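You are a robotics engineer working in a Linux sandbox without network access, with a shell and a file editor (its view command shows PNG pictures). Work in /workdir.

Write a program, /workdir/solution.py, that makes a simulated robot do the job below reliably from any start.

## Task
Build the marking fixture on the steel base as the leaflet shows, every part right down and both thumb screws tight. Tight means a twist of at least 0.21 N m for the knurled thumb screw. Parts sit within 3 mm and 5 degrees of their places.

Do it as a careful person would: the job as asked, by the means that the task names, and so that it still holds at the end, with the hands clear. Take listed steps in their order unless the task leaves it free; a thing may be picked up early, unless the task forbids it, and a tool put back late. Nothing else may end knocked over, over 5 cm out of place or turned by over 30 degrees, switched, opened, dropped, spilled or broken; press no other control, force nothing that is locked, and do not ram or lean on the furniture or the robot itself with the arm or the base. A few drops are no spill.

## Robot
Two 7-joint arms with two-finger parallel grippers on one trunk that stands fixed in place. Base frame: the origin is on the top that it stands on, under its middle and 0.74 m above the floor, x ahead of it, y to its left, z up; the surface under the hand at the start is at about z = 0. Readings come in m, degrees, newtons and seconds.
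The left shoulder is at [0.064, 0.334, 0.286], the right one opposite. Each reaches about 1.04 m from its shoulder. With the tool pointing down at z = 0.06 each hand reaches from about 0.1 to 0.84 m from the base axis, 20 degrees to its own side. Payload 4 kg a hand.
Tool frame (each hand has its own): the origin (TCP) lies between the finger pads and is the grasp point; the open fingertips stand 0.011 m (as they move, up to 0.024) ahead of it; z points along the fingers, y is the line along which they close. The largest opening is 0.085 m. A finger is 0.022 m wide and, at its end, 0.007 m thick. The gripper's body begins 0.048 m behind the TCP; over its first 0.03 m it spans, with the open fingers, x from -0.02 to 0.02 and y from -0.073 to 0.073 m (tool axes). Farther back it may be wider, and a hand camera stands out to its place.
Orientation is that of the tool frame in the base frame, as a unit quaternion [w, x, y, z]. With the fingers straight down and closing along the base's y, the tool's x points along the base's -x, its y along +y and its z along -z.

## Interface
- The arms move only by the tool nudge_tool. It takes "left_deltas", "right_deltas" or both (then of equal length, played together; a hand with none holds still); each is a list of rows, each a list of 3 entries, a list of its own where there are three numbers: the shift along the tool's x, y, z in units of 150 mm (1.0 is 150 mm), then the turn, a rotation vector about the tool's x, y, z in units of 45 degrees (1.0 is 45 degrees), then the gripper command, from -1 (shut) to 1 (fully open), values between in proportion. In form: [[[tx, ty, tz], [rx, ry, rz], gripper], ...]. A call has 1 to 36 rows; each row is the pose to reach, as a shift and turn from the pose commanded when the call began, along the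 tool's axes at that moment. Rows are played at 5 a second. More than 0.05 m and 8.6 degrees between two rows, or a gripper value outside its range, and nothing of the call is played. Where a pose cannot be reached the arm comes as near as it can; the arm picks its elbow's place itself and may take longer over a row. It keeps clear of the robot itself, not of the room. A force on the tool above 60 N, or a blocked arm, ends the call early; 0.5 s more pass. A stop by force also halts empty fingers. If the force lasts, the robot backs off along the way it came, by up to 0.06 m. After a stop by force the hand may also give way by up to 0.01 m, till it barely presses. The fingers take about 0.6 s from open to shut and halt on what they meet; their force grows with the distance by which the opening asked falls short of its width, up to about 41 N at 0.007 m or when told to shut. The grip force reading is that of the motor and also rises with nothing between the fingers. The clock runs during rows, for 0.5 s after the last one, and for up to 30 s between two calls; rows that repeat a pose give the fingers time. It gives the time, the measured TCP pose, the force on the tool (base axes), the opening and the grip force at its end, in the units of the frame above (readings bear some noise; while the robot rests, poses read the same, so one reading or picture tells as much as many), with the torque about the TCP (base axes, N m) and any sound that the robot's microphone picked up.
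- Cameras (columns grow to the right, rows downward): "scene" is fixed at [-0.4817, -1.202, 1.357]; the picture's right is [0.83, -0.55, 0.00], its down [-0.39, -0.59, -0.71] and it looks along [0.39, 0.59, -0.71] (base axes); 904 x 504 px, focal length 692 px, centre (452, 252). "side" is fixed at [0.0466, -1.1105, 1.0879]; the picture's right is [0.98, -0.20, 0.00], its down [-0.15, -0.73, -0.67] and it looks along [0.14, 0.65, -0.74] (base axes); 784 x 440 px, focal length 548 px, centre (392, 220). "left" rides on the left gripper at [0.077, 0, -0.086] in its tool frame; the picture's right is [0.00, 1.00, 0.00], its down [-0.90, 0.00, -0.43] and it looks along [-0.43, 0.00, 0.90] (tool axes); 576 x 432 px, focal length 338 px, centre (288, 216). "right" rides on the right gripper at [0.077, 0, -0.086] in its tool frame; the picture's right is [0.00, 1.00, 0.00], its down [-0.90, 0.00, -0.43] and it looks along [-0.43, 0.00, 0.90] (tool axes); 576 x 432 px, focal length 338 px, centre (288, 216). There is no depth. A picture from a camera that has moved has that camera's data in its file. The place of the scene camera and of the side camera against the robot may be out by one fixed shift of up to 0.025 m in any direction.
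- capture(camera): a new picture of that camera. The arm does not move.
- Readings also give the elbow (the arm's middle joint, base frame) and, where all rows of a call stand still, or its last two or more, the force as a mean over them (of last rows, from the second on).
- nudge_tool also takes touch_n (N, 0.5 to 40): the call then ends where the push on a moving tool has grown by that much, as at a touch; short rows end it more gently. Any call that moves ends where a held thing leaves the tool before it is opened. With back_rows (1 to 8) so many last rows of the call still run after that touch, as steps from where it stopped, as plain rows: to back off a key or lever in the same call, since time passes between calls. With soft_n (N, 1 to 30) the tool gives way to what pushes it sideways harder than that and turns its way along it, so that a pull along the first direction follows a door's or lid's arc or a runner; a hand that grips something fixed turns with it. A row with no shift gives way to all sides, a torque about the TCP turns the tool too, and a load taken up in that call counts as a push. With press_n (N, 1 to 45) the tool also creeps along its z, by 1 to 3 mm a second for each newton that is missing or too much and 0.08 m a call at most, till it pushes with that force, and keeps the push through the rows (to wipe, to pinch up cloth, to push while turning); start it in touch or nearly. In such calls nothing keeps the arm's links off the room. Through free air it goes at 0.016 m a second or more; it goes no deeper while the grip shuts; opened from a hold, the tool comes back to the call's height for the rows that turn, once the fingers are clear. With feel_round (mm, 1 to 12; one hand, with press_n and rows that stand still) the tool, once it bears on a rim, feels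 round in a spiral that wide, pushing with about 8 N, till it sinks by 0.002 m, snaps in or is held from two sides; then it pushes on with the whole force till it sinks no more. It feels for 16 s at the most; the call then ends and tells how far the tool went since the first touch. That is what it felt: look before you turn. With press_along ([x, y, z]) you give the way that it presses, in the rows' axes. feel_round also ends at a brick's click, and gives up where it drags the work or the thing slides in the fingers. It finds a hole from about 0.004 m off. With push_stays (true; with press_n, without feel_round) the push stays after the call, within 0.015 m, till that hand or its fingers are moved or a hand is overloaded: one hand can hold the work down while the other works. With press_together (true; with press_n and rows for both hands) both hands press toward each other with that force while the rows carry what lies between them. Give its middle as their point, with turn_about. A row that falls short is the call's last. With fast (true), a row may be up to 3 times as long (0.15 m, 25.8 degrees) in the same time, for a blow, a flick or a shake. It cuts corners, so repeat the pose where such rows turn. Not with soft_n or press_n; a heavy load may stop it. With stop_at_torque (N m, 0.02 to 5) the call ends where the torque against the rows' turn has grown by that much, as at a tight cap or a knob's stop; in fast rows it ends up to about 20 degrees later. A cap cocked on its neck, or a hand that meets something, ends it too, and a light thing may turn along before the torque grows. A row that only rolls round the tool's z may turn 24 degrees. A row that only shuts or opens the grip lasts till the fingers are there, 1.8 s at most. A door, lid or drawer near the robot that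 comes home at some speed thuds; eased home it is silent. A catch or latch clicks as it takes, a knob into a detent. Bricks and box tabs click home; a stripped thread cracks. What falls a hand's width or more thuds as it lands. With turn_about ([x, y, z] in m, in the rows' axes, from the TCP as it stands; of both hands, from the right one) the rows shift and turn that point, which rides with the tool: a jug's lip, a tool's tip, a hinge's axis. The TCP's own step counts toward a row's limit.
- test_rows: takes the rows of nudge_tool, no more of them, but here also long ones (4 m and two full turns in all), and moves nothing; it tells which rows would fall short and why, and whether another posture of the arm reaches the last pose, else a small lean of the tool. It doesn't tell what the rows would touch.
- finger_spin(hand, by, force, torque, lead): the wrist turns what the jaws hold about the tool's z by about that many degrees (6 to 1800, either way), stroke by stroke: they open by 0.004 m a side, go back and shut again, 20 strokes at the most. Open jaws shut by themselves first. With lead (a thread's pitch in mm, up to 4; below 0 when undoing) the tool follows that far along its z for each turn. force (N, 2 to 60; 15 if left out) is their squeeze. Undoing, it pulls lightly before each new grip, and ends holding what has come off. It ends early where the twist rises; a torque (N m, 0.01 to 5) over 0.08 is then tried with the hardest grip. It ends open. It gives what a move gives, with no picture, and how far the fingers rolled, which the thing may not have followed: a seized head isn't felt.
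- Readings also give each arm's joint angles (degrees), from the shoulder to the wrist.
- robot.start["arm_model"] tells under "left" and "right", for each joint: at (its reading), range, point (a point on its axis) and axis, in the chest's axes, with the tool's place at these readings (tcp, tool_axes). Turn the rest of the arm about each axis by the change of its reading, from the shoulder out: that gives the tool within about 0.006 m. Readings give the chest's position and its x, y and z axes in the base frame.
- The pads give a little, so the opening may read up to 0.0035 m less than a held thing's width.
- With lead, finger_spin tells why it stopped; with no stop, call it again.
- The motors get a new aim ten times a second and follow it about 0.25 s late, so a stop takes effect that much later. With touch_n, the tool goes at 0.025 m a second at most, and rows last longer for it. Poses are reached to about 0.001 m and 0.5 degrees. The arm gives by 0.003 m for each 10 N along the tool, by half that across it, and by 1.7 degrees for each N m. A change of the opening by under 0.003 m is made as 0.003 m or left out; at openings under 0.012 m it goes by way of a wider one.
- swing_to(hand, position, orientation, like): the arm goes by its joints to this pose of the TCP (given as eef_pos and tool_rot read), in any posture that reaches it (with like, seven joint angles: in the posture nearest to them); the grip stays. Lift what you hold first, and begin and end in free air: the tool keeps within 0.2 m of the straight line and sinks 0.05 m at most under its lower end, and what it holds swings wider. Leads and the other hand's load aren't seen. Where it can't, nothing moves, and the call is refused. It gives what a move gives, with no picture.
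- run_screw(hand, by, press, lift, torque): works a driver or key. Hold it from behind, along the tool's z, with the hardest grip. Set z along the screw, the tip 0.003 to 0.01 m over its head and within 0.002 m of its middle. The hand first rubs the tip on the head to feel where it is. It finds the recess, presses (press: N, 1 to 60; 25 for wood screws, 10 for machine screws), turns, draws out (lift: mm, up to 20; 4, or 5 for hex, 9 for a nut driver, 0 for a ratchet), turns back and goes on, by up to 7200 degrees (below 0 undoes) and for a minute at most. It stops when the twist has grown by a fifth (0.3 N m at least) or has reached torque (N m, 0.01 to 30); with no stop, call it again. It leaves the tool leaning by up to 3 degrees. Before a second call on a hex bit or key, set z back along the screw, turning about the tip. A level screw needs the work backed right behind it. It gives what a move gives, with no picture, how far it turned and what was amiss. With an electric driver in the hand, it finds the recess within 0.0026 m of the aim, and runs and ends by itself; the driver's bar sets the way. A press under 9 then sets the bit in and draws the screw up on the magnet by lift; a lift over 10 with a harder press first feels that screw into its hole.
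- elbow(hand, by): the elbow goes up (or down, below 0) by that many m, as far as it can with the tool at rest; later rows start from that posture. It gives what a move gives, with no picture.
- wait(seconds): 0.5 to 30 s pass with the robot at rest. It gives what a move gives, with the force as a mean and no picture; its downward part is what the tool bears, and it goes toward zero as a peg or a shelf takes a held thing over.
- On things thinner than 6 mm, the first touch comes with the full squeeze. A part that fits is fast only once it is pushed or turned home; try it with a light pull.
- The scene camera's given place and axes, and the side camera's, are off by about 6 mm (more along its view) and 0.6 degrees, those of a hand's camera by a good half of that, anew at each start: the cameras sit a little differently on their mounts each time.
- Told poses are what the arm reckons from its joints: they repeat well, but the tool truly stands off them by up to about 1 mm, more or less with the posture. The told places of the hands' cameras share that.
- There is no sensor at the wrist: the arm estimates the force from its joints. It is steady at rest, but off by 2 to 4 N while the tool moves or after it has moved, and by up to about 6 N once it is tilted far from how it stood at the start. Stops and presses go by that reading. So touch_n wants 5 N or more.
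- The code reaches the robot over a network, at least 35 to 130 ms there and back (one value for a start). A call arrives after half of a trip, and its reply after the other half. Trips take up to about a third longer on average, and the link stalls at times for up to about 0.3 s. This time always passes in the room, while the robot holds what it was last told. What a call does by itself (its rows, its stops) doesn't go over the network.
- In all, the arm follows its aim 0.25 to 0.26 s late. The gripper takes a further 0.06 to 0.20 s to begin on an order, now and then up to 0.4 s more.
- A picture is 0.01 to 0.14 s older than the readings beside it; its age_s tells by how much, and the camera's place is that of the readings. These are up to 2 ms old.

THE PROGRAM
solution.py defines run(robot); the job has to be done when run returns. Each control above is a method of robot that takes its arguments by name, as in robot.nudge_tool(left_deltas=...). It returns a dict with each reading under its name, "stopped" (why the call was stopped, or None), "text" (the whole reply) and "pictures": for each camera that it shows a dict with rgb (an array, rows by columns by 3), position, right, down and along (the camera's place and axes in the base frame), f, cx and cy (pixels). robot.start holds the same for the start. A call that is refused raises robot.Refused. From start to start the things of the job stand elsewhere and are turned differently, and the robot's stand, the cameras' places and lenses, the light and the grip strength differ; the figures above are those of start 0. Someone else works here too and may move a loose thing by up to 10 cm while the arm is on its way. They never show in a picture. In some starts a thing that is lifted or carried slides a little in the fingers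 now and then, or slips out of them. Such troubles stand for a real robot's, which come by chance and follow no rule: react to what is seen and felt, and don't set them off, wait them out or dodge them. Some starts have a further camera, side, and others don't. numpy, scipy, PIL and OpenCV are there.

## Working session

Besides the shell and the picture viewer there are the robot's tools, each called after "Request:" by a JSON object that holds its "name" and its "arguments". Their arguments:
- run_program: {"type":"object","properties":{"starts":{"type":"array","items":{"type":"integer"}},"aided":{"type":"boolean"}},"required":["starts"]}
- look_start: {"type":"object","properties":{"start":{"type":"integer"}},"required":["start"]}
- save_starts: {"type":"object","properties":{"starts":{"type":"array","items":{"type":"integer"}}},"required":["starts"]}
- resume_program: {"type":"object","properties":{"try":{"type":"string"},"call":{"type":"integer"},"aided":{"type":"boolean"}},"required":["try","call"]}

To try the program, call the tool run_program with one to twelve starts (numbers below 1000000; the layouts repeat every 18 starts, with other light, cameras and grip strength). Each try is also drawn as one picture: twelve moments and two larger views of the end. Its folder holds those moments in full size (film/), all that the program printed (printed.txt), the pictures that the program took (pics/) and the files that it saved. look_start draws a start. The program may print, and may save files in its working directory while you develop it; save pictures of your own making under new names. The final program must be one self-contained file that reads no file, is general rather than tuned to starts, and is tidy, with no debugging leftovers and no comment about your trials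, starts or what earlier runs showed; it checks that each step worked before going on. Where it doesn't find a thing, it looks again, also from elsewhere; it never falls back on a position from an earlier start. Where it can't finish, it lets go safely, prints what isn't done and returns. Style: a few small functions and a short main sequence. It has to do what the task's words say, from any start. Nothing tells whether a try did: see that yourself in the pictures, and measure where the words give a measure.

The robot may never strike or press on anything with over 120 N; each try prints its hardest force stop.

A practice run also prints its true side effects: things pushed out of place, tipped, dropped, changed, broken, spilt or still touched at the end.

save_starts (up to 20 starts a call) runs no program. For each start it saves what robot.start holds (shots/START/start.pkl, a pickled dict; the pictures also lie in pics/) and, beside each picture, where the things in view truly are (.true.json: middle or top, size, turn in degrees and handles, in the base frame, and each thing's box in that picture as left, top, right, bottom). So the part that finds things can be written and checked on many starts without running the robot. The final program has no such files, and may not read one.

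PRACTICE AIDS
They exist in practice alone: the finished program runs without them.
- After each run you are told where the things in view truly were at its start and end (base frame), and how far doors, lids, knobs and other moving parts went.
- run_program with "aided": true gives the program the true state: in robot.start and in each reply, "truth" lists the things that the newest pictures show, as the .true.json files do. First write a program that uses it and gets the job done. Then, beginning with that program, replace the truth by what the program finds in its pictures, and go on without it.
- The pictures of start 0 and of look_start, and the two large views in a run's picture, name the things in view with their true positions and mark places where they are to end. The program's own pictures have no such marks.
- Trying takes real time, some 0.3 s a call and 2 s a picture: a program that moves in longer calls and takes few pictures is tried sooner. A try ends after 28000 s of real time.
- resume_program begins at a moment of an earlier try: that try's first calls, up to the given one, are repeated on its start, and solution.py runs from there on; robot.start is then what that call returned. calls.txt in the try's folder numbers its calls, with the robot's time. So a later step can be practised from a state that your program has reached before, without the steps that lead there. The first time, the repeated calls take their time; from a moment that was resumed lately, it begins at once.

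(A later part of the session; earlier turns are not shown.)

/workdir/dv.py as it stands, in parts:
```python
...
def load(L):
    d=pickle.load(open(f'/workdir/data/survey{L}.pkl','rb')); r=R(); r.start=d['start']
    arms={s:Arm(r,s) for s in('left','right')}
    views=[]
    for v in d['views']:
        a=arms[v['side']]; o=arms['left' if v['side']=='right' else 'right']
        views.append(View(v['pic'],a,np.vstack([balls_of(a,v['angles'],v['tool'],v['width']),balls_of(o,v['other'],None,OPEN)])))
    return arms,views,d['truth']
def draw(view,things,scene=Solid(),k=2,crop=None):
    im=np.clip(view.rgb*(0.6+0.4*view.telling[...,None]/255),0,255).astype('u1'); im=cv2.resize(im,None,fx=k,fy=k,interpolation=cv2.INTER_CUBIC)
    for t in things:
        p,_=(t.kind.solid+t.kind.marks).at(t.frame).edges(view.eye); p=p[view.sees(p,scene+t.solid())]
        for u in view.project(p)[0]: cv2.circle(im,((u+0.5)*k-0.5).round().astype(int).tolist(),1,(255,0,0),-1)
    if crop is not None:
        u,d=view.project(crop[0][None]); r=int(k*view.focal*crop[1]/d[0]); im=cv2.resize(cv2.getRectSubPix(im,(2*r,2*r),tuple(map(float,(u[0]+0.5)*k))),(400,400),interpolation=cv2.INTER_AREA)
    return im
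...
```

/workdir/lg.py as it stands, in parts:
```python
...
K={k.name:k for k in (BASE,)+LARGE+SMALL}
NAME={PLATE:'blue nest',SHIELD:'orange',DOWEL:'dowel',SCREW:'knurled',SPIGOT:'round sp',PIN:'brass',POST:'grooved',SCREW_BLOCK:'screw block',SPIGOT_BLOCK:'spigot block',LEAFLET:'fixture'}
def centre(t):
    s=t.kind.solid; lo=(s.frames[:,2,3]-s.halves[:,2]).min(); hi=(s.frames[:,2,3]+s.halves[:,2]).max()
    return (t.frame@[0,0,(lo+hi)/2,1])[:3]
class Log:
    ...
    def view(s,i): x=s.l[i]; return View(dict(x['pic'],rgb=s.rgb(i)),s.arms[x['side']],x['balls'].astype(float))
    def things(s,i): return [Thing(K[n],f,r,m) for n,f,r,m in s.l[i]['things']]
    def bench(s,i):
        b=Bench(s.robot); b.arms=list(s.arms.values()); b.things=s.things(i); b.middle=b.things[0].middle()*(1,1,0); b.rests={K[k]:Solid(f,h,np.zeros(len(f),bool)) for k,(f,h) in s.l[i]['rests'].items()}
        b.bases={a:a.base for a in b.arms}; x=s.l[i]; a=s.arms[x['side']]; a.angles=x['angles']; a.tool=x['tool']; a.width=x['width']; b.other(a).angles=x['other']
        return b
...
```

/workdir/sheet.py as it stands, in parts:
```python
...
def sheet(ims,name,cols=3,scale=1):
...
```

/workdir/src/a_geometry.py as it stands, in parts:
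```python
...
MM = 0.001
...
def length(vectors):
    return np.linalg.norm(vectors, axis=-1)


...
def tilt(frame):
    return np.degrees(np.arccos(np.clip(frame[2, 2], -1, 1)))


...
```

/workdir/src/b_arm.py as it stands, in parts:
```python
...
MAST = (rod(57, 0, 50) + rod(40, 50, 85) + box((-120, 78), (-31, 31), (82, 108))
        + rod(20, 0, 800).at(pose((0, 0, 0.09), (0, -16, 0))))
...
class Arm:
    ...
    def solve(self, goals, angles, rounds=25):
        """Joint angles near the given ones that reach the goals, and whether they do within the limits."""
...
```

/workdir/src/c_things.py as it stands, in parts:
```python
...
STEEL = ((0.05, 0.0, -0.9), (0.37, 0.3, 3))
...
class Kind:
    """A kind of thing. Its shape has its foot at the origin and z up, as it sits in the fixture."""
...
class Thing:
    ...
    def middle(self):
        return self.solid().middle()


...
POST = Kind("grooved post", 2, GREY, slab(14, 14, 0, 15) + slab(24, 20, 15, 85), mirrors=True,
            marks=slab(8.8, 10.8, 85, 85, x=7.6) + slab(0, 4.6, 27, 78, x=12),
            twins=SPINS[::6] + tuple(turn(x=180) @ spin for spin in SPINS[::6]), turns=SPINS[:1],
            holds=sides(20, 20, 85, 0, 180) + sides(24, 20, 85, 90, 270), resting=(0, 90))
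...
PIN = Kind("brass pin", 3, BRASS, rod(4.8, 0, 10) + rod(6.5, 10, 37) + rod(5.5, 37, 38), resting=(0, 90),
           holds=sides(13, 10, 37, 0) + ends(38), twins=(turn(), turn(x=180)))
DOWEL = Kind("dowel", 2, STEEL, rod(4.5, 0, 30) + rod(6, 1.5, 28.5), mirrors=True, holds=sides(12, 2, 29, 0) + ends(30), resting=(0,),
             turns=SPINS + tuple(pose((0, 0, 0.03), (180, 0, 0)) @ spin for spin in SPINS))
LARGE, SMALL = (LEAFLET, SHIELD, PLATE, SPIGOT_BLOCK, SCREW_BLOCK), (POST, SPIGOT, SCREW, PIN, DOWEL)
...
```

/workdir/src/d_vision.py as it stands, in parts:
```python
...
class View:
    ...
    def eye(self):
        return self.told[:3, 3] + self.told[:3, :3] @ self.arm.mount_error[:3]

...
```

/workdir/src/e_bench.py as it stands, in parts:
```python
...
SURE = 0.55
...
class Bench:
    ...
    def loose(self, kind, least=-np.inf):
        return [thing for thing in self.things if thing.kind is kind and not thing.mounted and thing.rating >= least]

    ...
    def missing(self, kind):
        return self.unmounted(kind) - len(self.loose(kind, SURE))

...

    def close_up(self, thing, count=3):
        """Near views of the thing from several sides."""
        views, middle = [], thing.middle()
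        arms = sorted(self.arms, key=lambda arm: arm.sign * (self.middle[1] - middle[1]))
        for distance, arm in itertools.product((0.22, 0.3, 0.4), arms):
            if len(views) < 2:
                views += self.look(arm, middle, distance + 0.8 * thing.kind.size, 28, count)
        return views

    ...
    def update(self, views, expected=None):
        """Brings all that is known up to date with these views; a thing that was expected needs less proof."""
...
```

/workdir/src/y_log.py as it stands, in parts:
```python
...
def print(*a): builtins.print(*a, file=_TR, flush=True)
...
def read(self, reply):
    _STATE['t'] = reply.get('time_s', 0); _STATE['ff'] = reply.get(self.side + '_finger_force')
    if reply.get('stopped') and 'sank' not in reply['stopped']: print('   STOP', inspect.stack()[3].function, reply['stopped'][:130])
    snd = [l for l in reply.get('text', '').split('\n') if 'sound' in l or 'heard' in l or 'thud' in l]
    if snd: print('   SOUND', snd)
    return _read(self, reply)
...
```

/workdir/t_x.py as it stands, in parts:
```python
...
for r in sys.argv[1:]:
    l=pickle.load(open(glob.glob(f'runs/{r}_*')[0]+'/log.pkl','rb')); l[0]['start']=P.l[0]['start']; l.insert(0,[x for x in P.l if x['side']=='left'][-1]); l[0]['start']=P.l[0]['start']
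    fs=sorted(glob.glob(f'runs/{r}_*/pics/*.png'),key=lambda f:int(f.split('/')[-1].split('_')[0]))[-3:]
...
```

View /workdir/v/t.png

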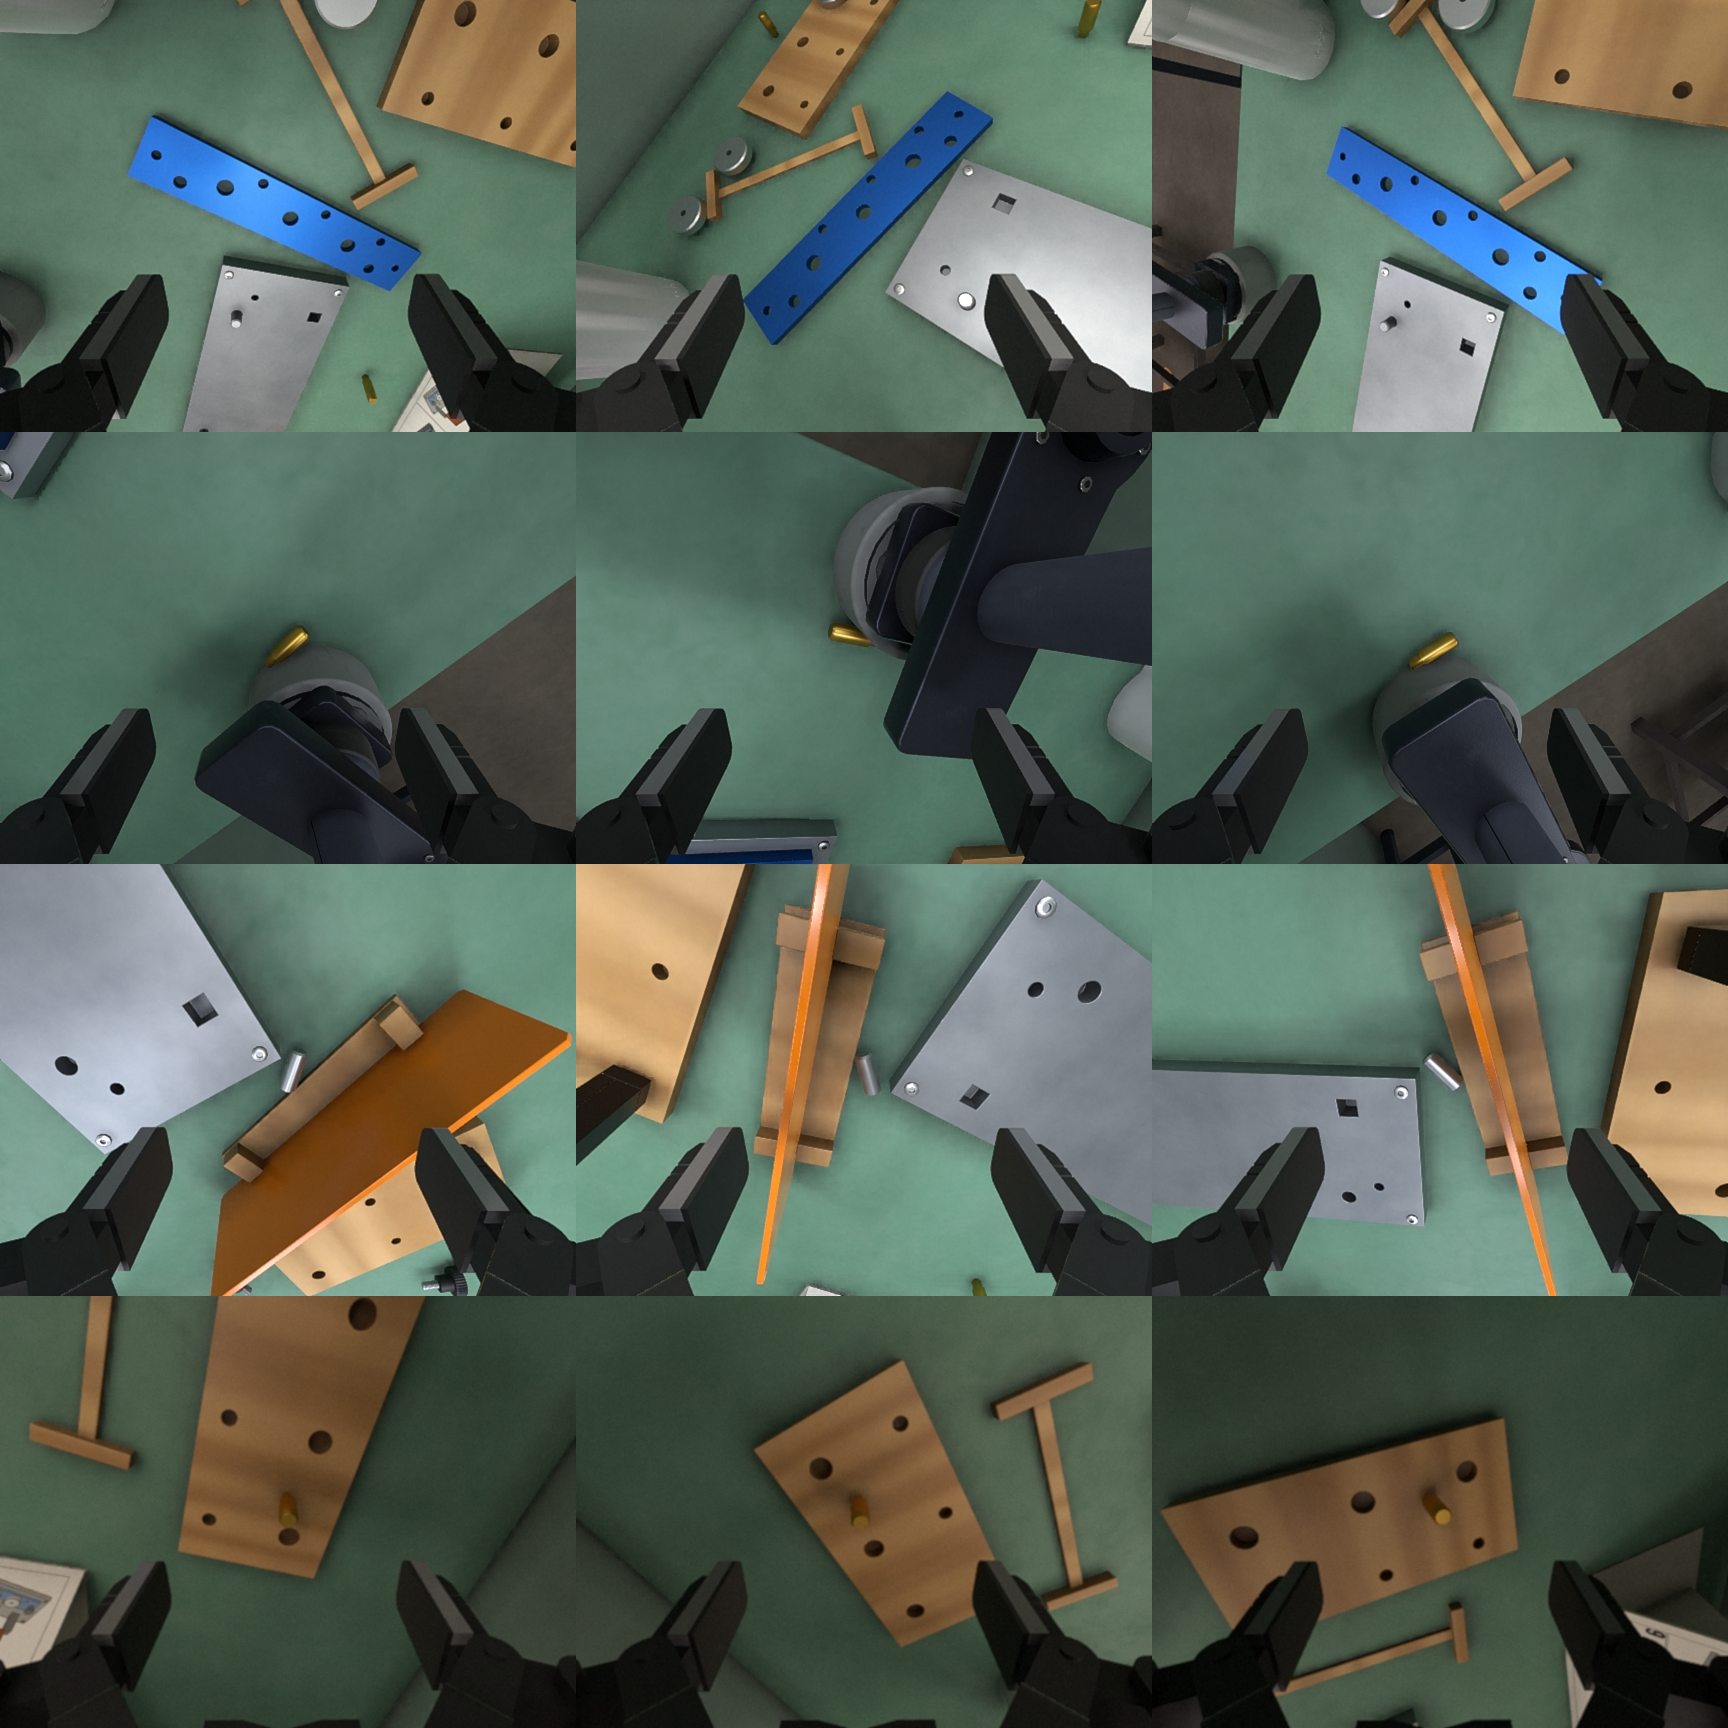

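```bash
cd /workdir && cat > t_why.py <<'EOF'
from lg import *
def truth_frame(L,i,kind,near):
    tr=[x for j in range(i,max(i-60,0),-1) for x in (L.l[j]['truth'] or []) if 'centre' in x and x['name'].startswith(NAME[kind]) and length(np.array(x['centre'][:2])-near)<0.02]
    return tr[0] if tr else None
def why(run,i,kind,near,n=3):
    L=Log(run); b=L.bench(i); views=[L.view(j) for j in range(i,i+n)]
    print(run,truth_frame(L,i+n-1,kind,np.array(near)))
    b.things=[t for t in b.things if t.mounted or t.kind is not kind or length(t.middle()[:2]-near)>0.03]
    b.leads=[]; b.update(views)
    for t in b.loose(kind)+[l for l in b.leads if l.kind is kind]: print('  ',(centre(t)/MM).round(),round(tilt(t.frame)),round(t.rating,2),getattr(t,'dbg',None))
    c=[t for t in b.loose(kind)+b.leads if t.kind is kind and length(t.middle()[:2]-near)<0.03]
    ims=[]
    for v in views:
        p=np.array([*near,0.01]); ims.append(draw(v,c[:1]+[Thing(Kind('m',1,STEEL,MAST),np.eye(4))],k=3,crop=(p,0.06)))
    for v in views:
        rgb=v.rgb; v.rgb=np.dstack([v.masks[kind.colour]]*3).astype('f4'); ims.append(draw(v,c[:1],k=3,crop=(p,0.06))); v.rgb=rgb
    return ims
if __name__=='__main__':
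    ims=why('039_start79',195,PIN,(0.051,-0.021))+why('039_start80',65,DOWEL,(0.362,-0.142))+why('039_start88',211,PIN,(0.373,0.392))
    sheet(ims,'t',6,0.75)
EOF
OMP_NUM_THREADS=1 python t_why.py
```

```text
039_start79 {'name': 'brass stop pin', 'centre': [0.051, -0.021, 0.006], 'size': [0.013, 0.013, 0.038], 'yaw': 1.0, 'tilt': 90, 'foot_top_z': [-0.003, 0.015]}
039_start80 {'name': 'dowel pin', 'centre': [0.362, -0.142, 0.006], 'size': [0.012, 0.012, 0.03], 'yaw': -46.0, 'tilt': 90, 'foot_top_z': [-0.002, 0.014]}
   [ 283. -224.   16.] 49 0.52 (0.5, 0.64, 0.0)
   [ 362. -142.    7.] 90 0.51 (0.58, 0.54, 0.0)
   [ 458. -163.   18.] 0 0.39 (0.27, 0.5, 0.0)
   [ 450. -144.    8.] 90 0.33 (0.29, 0.47, 0.0)
   [ 322. -228.   16.] 160 0.31 (0.22, 0.49, 0.0)
039_start88 {'name': 'brass stop pin', 'centre': [0.373, 0.392, 0.035], 'size': [0.013, 0.013, 0.038], 'yaw': -25.0, 'tilt': 0, 'foot_top_z': [0.016, 0.054]}
   [193. 244.  14.] 60 0.45 (0.61, 0.38, 0.0)
   [190. 281.  15.] 64 0.32 (0.43, 0.41, 0.0)
```

View /workdir/v/t.png

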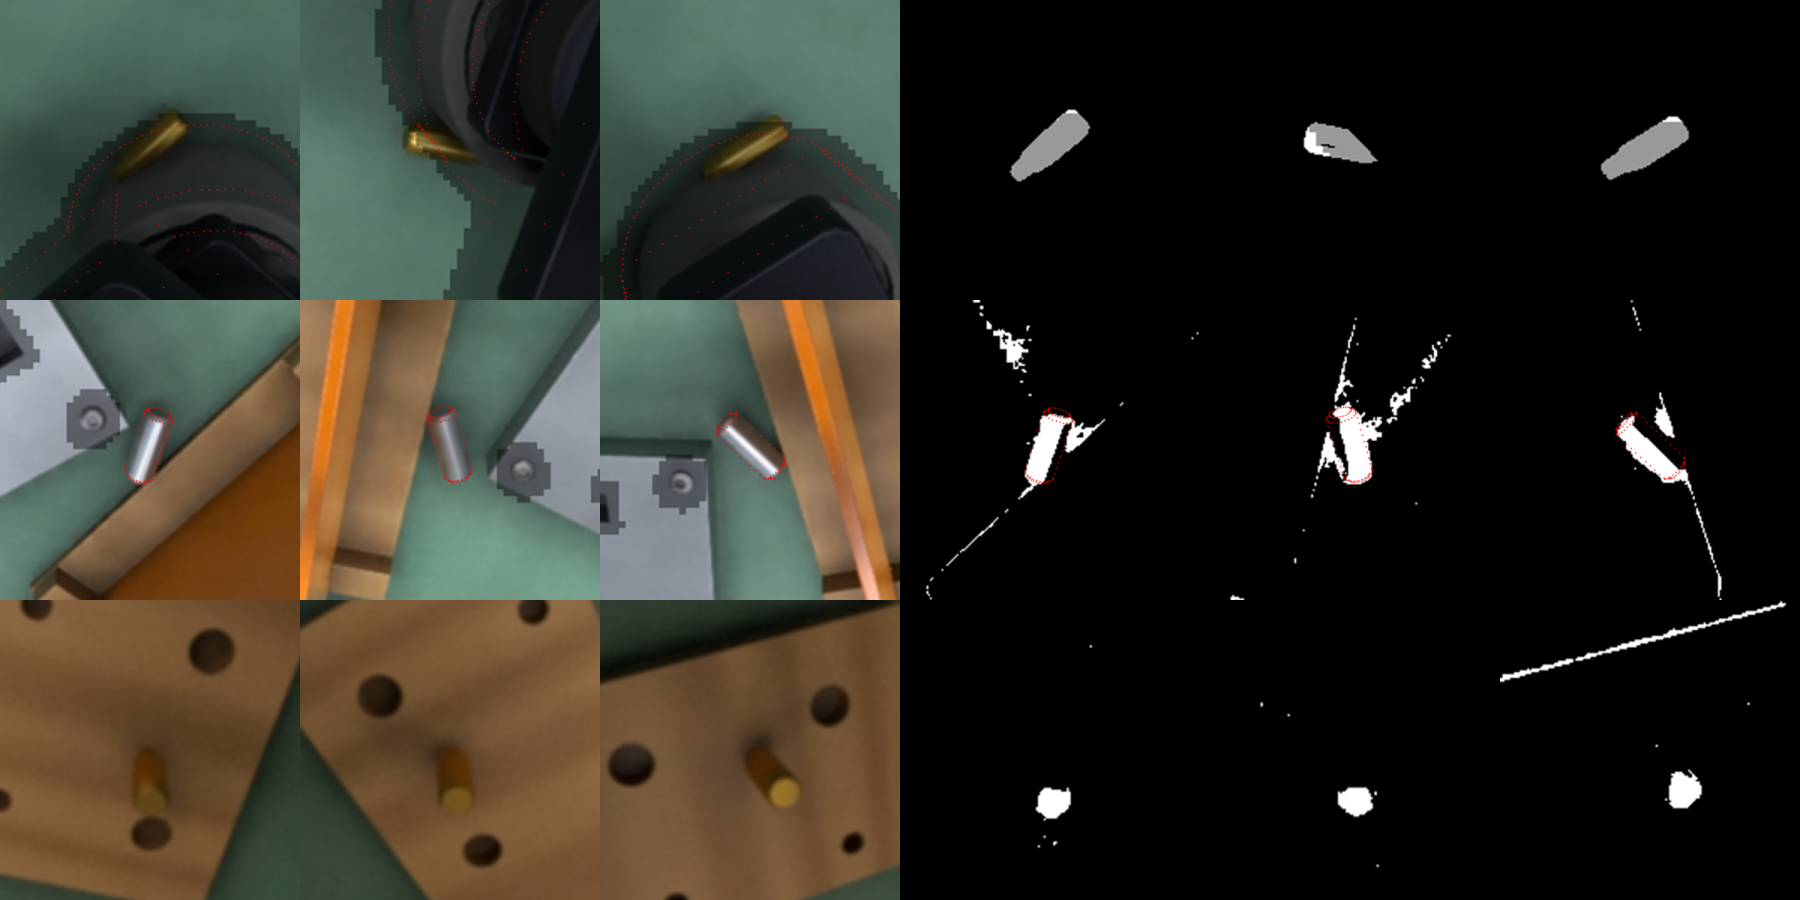

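```bash
cd /workdir && cat t_close.py; ls runs | sed 's/_start.*//' | sort | uniq -c | awk '{printf "%s:%s ",$2,$1}'; du -sh runs; df -h /workdir | tail -1
```

```text
"""re-runs the close-up identification of logged runs against the truth"""
from lg import *
def aimed(views):
    A=np.zeros((3,3)); b=np.zeros(3)
    for v in views:
        P=np.eye(3)-np.outer(v.told[:3,2],v.told[:3,2]); A+=P; b+=P@v.told[:3,3]
    return np.linalg.solve(A+1e-6*np.eye(3),b)
def case(L,g):
    b=L.bench(g[0]); views=[L.view(i) for i in g]; p=aimed(views)
    th=min(b.things[1:],key=lambda t:length(t.middle()-p)); b.things.remove(th); return b,views,th
if __name__=='__main__':
  for run in sys.argv[1:]:
    L=Log(run); s=run; n=0
    for g in L.groups():
        if len(g)<2 or g[-1]>=len(L.files) and not glob.glob(L.dir+'/view*'): continue
        b,views,th=case(L,g); before=list(b.things); t0=time.time(); b.update(views); n+=1
        truth=L.l[g[-1]]['truth']
        new=[t for t in b.things if t not in before]
        tr=[x for x in truth if x['name'].startswith(NAME[th.kind]) and 'centre' in x and length(x['centre']-th.middle())<0.03]
        if tr and not [t for t in new if t.kind is th.kind]: s+=f"\n  {g} MISS {th.kind.name} {tr[0]['centre']} t{tr[0]['tilt']} leads {[(round(t.rating,2),t.dbg) for t in b.leads if t.kind is th.kind]}"
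        for x in new:
            tr=[y for y in truth if y['name'].startswith(NAME[x.kind]) and 'centre' in y]
            if not tr: s+=f'\n  {g} PHANTOM {x.kind.name} {centre(x)} {x.rating:.2f}'; continue
            k=min(tr,key=lambda k:length(centre(x)-k['centre'])); e=(centre(x)-k['centre'])*1000
            dt=min(abs(tilt(x.frame)-k['tilt']),abs(180-tilt(x.frame)-k['tilt']) if x.kind is DOWEL else 999)
            if length(e)>2.5 or dt>3 or x.rating<0.65: s+=f"\n  {g} {x.kind.name} {centre(x).round(2)} r{x.rating:.2f} {x.dbg} e{e.round(1)} t{tilt(x.frame):.0f}/{k['tilt']}"
    print(s,'\n  n',n,flush=True)
002:1 003:1 005:1 006:1 007:1 008:2 009:8 010:8 011:1 012:1 013:1 014:1 015:1 016:1 017:1 018:12 019:1 020:1 021:2 022:12 023:1 024:12 025:1 026:12 027:1 028:1 029:1 030:1 031:1 032:1 033:1 034:1 035:1 036:1 037:1 038:12 039:12 5.2G	runs
/dev/vda        252G  7.0G   75G   9% /
```

```bash
cd /workdir && cat > t_mast.py <<'EOF'
from lg import *
ims=[]
for run in sys.argv[1:]:
    L=Log(run); c=[]
    for i,x in enumerate(L.l):
        p=x['pic']; eye=np.array(p['position']); d=-eye/length(eye)
        if d@np.array(p['along'])>0.85 and eye[0]>0.12: c.append((length(eye)-0.3*eye[0],i))
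    for _,i in sorted(c)[:3]:
        v=L.view(i); v.telling=v.free*0+255
        ims.append(draw(v,[Thing(Kind('m',1,STEEL,M),np.eye(4))] if (M:=eval(open('/tmp/M').read())) else [],k=3,crop=(np.array([0.02,0,0.03]),0.09)))
        ims[-1]=(255*(ims[-1]/255)**0.6).astype('u1')
sheet(ims,'t',4,1.1)
EOF
echo 'rod(45,0,50)+rod(40,50,85)+box((-120,78),(-31,31),(82,108))' > /tmp/M
OMP_NUM_THREADS=1 python t_mast.py 039_start79 038_start72 038_start74 039_start84
```

```text
(no output)
```

View /workdir/v/t.png

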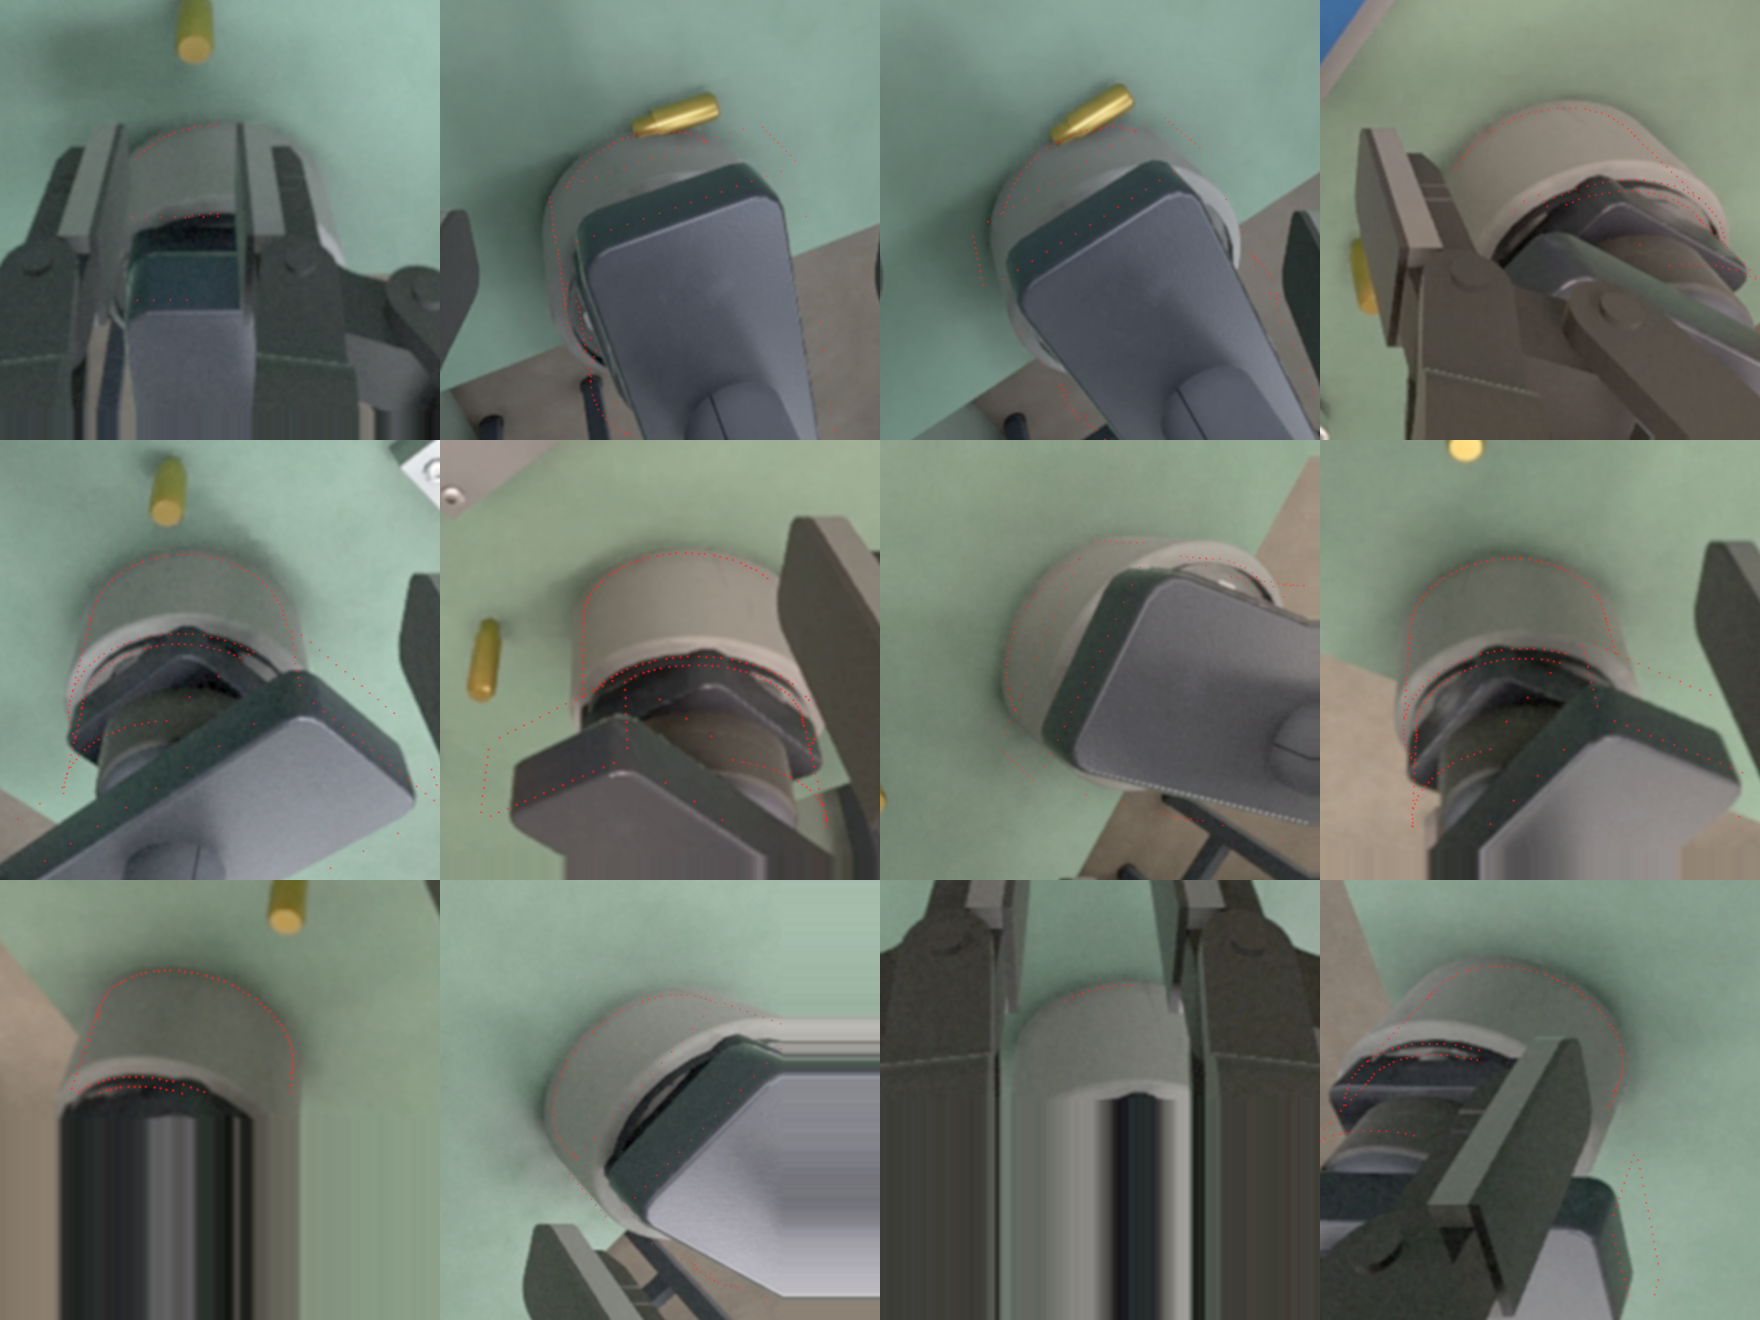

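```bash
cd /workdir && cat > t_bench.py <<'EOF'
"""benchmark of close-ups of dropped/odd parts and of phantoms: t_bench.py build | run TAG [kinds]"""
from t_close import *
import multiprocessing as mp
def collect(run):
    try: L=Log(run)
    except Exception as e: return []
    out=[]; first={}
    for x in L.l[:24]:
        for y in x['truth'] or []:
            if 'centre' in y: first[tuple(y['centre'])]=1
    first=np.array(list(first)) if first else np.zeros((1,3))
    gs=[]
    for i,x in enumerate(L.l):
        if 'close_up' in x['tag']:
            same=gs and gs[-1][-1]==i-1 and len(L.l[i-1]['things'])==len(x['things']) and all(a[2]==b[2] for a,b in zip(L.l[i-1]['things'],x['things']))
            if same and len(gs[-1])<3: gs[-1].append(i)
            else: gs.append([i])
    seen=[]
    for g in gs:
        if len(g)<2 or not L.l[g[-1]]['truth'] or (g[-1]>=len(L.files) and not glob.glob(L.dir+f'/view{g[-1]}.png')): continue
        A=np.zeros((3,3)); b=np.zeros(3)
        for i in g:
            p=L.l[i]['pic']; a=np.array(p['along']); P=np.eye(3)-np.outer(a,a); A+=P; b+=P@p['position']
        p=np.linalg.solve(A+1e-6*np.eye(3),b)
        truth={tuple(y['centre']):y for i in g for y in L.l[i]['truth'] if 'centre' in y}.values()
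        mounted=[t for t in L.things(g[0]) if t.mounted]
        for kind in SMALL:
            for y in truth:
                c=np.array(y['centre'])
                if y['name'].startswith(NAME[kind]) and length((c-p)[:2])<0.07 and length(first-c).min()>0.004 and all(length(centre(t)-c)>0.006 for t in mounted):
                    if sum(length(c-s)<0.003 for s in seen)<3: seen.append(c); out.append((run,g,kind.name,y,list(truth)))
    return out
def score(case):
    run,g,name,y,truth=case; kind=K[name]; L=Log(run); b=L.bench(g[0]); views=[L.view(i) for i in g]; c=np.array(y['centre'])
    b.things=[t for t in b.things if t.mounted or not (t.kind is kind and (t.rating<SURE or length(centre(t)-c)<0.04))]
    while b.missing(kind)<1: b.things.remove(b.loose(kind)[-1])
    global SMALL
    import dv; keep=dv.SMALL,dv.LARGE
    search=b.search; b.search=lambda k,v,e=None: search(k,v,e) if k is kind else None
    before=list(b.things); t0=time.time(); b.update(views)
    new=[t for t in b.things+b.leads if t not in before and t.kind is kind]
    hit=[t for t in new if length(centre(t)-c)<0.012]; real=[np.array(x['centre']) for x in truth if x['name'].startswith(NAME[kind])]
    ph=[t for t in new if min(length(centre(t)-r) for r in real)>0.012]
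    r=dict(run=run,g=g,kind=name,c=c,tilt=y['tilt'],rating=0,err=99,dt=99,dbg=None,ph=max([t.rating for t in ph],default=0),phat=[centre(t).round(3) for t in ph][:1],cpu=time.time()-t0)
    if hit:
        t=max(hit,key=lambda t:t.rating); tl=tilt(t.frame)
        r.update(rating=t.rating,err=length(centre(t)-c)/MM,dt=min(abs(tl-y['tilt']),abs(180-tl-y['tilt']) if kind is DOWEL else 999),dbg=t.dbg)
    return r
def report(res,verbose=True):
    for name in sorted({r['kind'] for r in res}):
        R=[r for r in res if r['kind']==name]; good=[r for r in R if r['err']<3.5 and r['dt']<6]
        print(f"{name:13s} n{len(R)} good{len(good)} r>=.55:{sum(r['rating']>=.55 for r in good)} >=.47:{sum(r['rating']>=.47 for r in good)} >=.4:{sum(r['rating']>=.4 for r in good)} wrong>=.47:{sum(r['rating']>=.47 for r in R if not any(r is g for g in good))} ph>=.55:{sum(r['ph']>=.55 for r in R)} >=.47:{sum(r['ph']>=.47 for r in R)} mean{np.mean([r['rating'] for r in R]):.3f} cpu{np.mean([r['cpu'] for r in R]):.1f}")
        for r in R:
            if verbose and (r['rating']<.5 or r['err']>=3.5 or r['dt']>=6 or r['ph']>=.55): print(f"    {r['run']}:{r['g'][0]} {r['c']} t{r['tilt']} r{r['rating']:.2f} {r['dbg']} e{r['err']:.1f} dt{r['dt']:.0f} ph{r['ph']:.2f}",*(r['phat'] if r['ph']>=.55 else []))
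if __name__=='__main__':
    if sys.argv[1]=='build':
        runs=[d.split('/')[-1] for d in sorted(glob.glob('/workdir/runs/*')) if glob.glob(d+'/log.pkl') and d.split('/')[-1][:3] in sys.argv[2].split(',')]
        with mp.Pool(2) as P: cases=sum(P.map(collect,runs),[])
        pickle.dump(cases,open('data/bench.pkl','wb')); print(len(cases),collections.Counter(c[2] for c in cases))
    else:
        cases=[c for c in pickle.load(open('data/bench.pkl','rb')) if len(sys.argv)<4 or c[2].split()[-1] in sys.argv[3].split(',')]
        with mp.Pool(2) as P: res=P.map(score,cases,1)
        pickle.dump(res,open(f'data/bench_{sys.argv[2]}.pkl','wb')); report(res,'q' not in sys.argv[1])
EOF
export OMP_NUM_THREADS=1; time python t_bench.py build 018,022,024,026,038,039 && time python t_bench.py run base
```

```text
297 Counter({'thumb screw': 96, 'brass pin': 66, 'spigot': 57, 'dowel': 54, 'grooved post': 24})
brass pin     n66 good57 r>=.55:53 >=.47:57 >=.4:57 wrong>=.47:1 ph>=.55:1 >=.47:5 mean0.602 cpu2.9
    018_start3:128 [ 0.283 -0.104  0.037] t0 r0.53 (0.59, 0.58, 0.0) e11.4 dt180 ph0.00
    018_start7:106 [ 0.283 -0.183  0.037] t0 r0.00 None e99.0 dt99 ph0.62 [0.422 0.113 0.022]
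    038_start74:125 [0.581 0.33  0.007] t90 r0.48 (0.45, 0.61, 0.0) e0.7 dt0 ph0.00
    038_start74:136 [0.762 0.244 0.007] t90 r0.00 None e99.0 dt99 ph0.48
    039_start79:195 [ 0.051 -0.021  0.006] t90 r0.00 None e99.0 dt99 ph0.00
    039_start79:210 [ 0.051 -0.021  0.006] t90 r0.00 None e99.0 dt99 ph0.00
    039_start85:127 [0.267 0.358 0.007] t90 r0.45 (0.44, 0.66, 0.0) e7.9 dt24 ph0.00
    039_start88:205 [0.373 0.392 0.035] t0 r0.00 None e99.0 dt99 ph0.00
    039_start88:211 [0.373 0.392 0.035] t0 r0.00 None e99.0 dt99 ph0.45
    039_start88:229 [0.373 0.392 0.035] t0 r0.00 None e99.0 dt99 ph0.00
dowel         n54 good42 r>=.55:35 >=.47:40 >=.4:42 wrong>=.47:2 ph>=.55:0 >=.47:7 mean0.572 cpu3.2
    022_start21:28 [0.25  0.103 0.018] t0 r0.00 None e99.0 dt99 ph0.00
    022_start24:28 [0.25  0.053 0.018] t0 r0.00 None e99.0 dt99 ph0.00
    022_start27:35 [ 0.25  -0.163  0.018] t0 r0.43 (0.81, 0.04, 0.0) e1.1 dt0 ph0.00
    022_start27:44 [ 0.25  -0.163  0.018] t0 r0.00 None e99.0 dt99 ph0.33
    022_start27:50 [ 0.25  -0.163  0.018] t0 r0.00 None e99.0 dt99 ph0.00
    022_start35:28 [0.25  0.153 0.018] t0 r0.00 None e99.0 dt99 ph0.48
    024_start47:49 [ 0.231 -0.642  0.006] t90 r0.48 (0.35, 0.7, 0.0) e3.2 dt0 ph0.37
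    024_start52:45 [ 0.17  -0.299  0.006] t90 r0.37 (0.38, 0.45, 0.0) e3.7 dt0 ph0.36
    024_start52:59 [ 0.17  -0.299  0.006] t90 r0.44 (0.41, 0.56, 0.0) e3.2 dt0 ph0.41
    039_start80:32 [ 0.362 -0.142  0.006] t90 r0.46 (0.38, 0.54, 0.0) e10.5 dt90 ph0.37
    039_start80:35 [ 0.362 -0.142  0.006] t90 r0.42 (0.34, 0.59, 0.0) e5.9 dt0 ph0.31
    039_start80:41 [ 0.362 -0.142  0.006] t90 r0.40 (0.31, 0.59, 0.0) e5.3 dt0 ph0.49
    039_start81:42 [ 0.407 -0.128  0.006] t90 r0.50 (0.35, 0.74, 0.0) e1.9 dt0 ph0.36
    039_start88:37 [-0.003 -0.191  0.006] t90 r0.38 (0.31, 0.55, 0.0) e4.6 dt0 ph0.39
    039_start88:56 [ 0.396 -0.043  0.006] t90 r0.52 (0.4, 0.74, 0.0) e4.3 dt0 ph0.49
    039_start88:66 [-0.003 -0.191  0.006] t90 r0.50 (0.43, 0.66, 0.0) e3.9 dt0 ph0.39
    039_start88:85 [0.572 0.367 0.015] t180 r0.49 (0.6, 0.39, 0.0) e0.6 dt0 ph0.48
grooved post  n24 good19 r>=.55:19 >=.47:19 >=.4:19 wrong>=.47:0 ph>=.55:2 >=.47:6 mean0.549 cpu4.7
    026_start56:170 [ 0.421 -0.497  0.018] t100 r0.00 None e99.0 dt99 ph0.58 [ 0.419 -0.511  0.015]
    039_start81:184 [ 0.427 -0.454  0.047] t36 r0.00 None e99.0 dt99 ph0.38
    039_start81:187 [ 0.427 -0.454  0.047] t36 r0.00 None e99.0 dt99 ph0.50
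    039_start81:193 [ 0.427 -0.454  0.047] t36 r0.00 None e99.0 dt99 ph0.48
    039_start83:176 [ 0.423 -0.347  0.012] t90 r0.00 None e99.0 dt99 ph0.62 [ 0.428 -0.333  0.012]
spigot        n57 good56 r>=.55:48 >=.47:53 >=.4:54 wrong>=.47:0 ph>=.55:1 >=.47:1 mean0.683 cpu3.8
    024_start53:92 [0.58  0.488 0.011] t0 r0.50 (0.55, 0.45, 0.0) e2.6 dt0 ph0.40
    026_start54:72 [0.53  0.158 0.011] t0 r0.46 (0.63, 0.3, 0.0) e0.6 dt0 ph0.34
    039_start83:124 [0.557 0.233 0.013] t28 r0.39 (0.66, 0.21, 0.0) e1.5 dt0 ph0.31
    039_start83:139 [0.557 0.233 0.013] t28 r0.36 (0.59, 0.24, 0.0) e2.0 dt0 ph0.30
    039_start83:145 [0.557 0.233 0.013] t28 r0.50 (0.67, 0.42, 0.0) e1.2 dt1 ph0.32
    039_start88:153 [0.395 0.296 0.018] t159 r0.54 (0.71, 0.57, 0.0) e1.3 dt1 ph0.72 [0.459 0.515 0.018]
    039_start88:157 [0.551 0.346 0.011] t0 r0.00 None e99.0 dt99 ph0.00
thumb screw   n96 good92 r>=.55:87 >=.47:91 >=.4:92 wrong>=.47:0 ph>=.55:2 >=.47:6 mean0.654 cpu3.3
    018_start1:66 [ 0.716 -0.185  0.013] t70 r0.00 None e99.0 dt99 ph0.57 [0.767 0.044 0.02 ]
    018_start1:95 [ 0.716 -0.185  0.013] t70 r0.00 None e99.0 dt99 ph0.56 [0.553 0.126 0.047]
    018_start11:57 [0.214 0.03  0.038] t0 r0.40 (0.53, 0.28, 0.0) e3.0 dt0 ph0.00
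    018_start4:53 [ 0.264 -0.19   0.038] t0 r0.00 None e99.0 dt99 ph0.00
    018_start6:58 [ 0.264 -0.19   0.038] t0 r0.46 (0.46, 0.45, 0.0) e4.7 dt0 ph0.42
    026_start58:97 [ 0.28  -0.204  0.037] t65 r0.49 (0.7, 0.37, 0.0) e1.0 dt0 ph0.36
real	0m1.456s
user	0m1.436s
sys	0m0.209s

real	8m41.675s
user	16m58.069s
sys	0m15.080s
```

```bash
cd /workdir && cat > t_see.py <<'EOF'
"""t_see.py RUN:view ... : benchmark cases with the best hit drawn, and their masks"""
from t_bench import *
cases={f'{c[0]}:{c[1][0]}':c for c in pickle.load(open('data/bench.pkl','rb'))}
def prep(key):
    run,g,name,y,truth=cases[key]; kind=K[name]; L=Log(run); b=L.bench(g[0]); views=[L.view(i) for i in g]; c=np.array(y['centre'])
    b.things=[t for t in b.things if t.mounted or not (t.kind is kind and (t.rating<SURE or length(centre(t)-c)<0.04))]
    while b.missing(kind)<1: b.things.remove(b.loose(kind)[-1])
    search=b.search; b.search=lambda k,v,e=None: search(k,v,e) if k is kind else None
    before=list(b.things); b.update(views)
    hit=[t for t in b.things+b.leads if t not in before and t.kind is kind and length(centre(t)-c)<0.025]
    return b,views,kind,c,y,hit
def one(key):
    b,views,kind,c,y,hit=prep(key); ims=[]; r=0.012+1.3*kind.size+0.01*(kind is POST)
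    print(key,y['centre'],y['tilt'],y['yaw'],[((centre(t)-c).round(4)/MM,round(tilt(t.frame)),round(t.rating,2),t.dbg) for t in hit])
    views=(views*2)[:3]
    for v in views: v.telling=v.free; ims.append(draw(v,hit[:1],k=4,crop=(c,r)))
    for v in views:
        v.rgb=np.dstack([v.masks[kind.colour]]*3).astype('f4'); ims.append(draw(v,hit[:1],k=4,crop=(c,r)))
    return ims
if __name__=='__main__':
    with mp.Pool(2) as P: ims=sum(P.map(one,sys.argv[1:],1),[])
    sheet(ims,'t',6,0.7)
EOF
OMP_NUM_THREADS=1 python t_see.py 024_start47:49 024_start52:59 039_start80:35 039_start81:42 039_start88:37 039_start88:56
```

```text
024_start47:49 [0.231, -0.642, 0.006] 90 51.0 [(array([2.2, 2.2, 0. ]), 90, np.float64(0.48), (0.35, 0.7, 0.0))]
039_start80:35 [0.362, -0.142, 0.006] 90 -46.0 [(array([-5.1,  2.9,  0. ]), 90, np.float64(0.42), (0.34, 0.59, 0.0))]
039_start88:37 [-0.003, -0.191, 0.006] 90 87.0 [(array([-0.2,  4.6,  0. ]), 90, np.float64(0.38), (0.31, 0.55, 0.0))]
024_start52:59 [0.17, -0.299, 0.006] 90 -147.0 [(array([ 2.2,  2.2, -0. ]), 90, np.float64(0.44), (0.41, 0.56, 0.0))]
039_start81:42 [0.407, -0.128, 0.006] 90 -90.0 [(array([-0.2,  1.9,  0. ]), 90, np.float64(0.5), (0.35, 0.74, 0.0))]
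039_start88:56 [0.396, -0.043, 0.006] 90 109.0 [(array([-1.4,  4.1,  0. ]), 90, np.float64(0.52), (0.4, 0.74, 0.0))]
```

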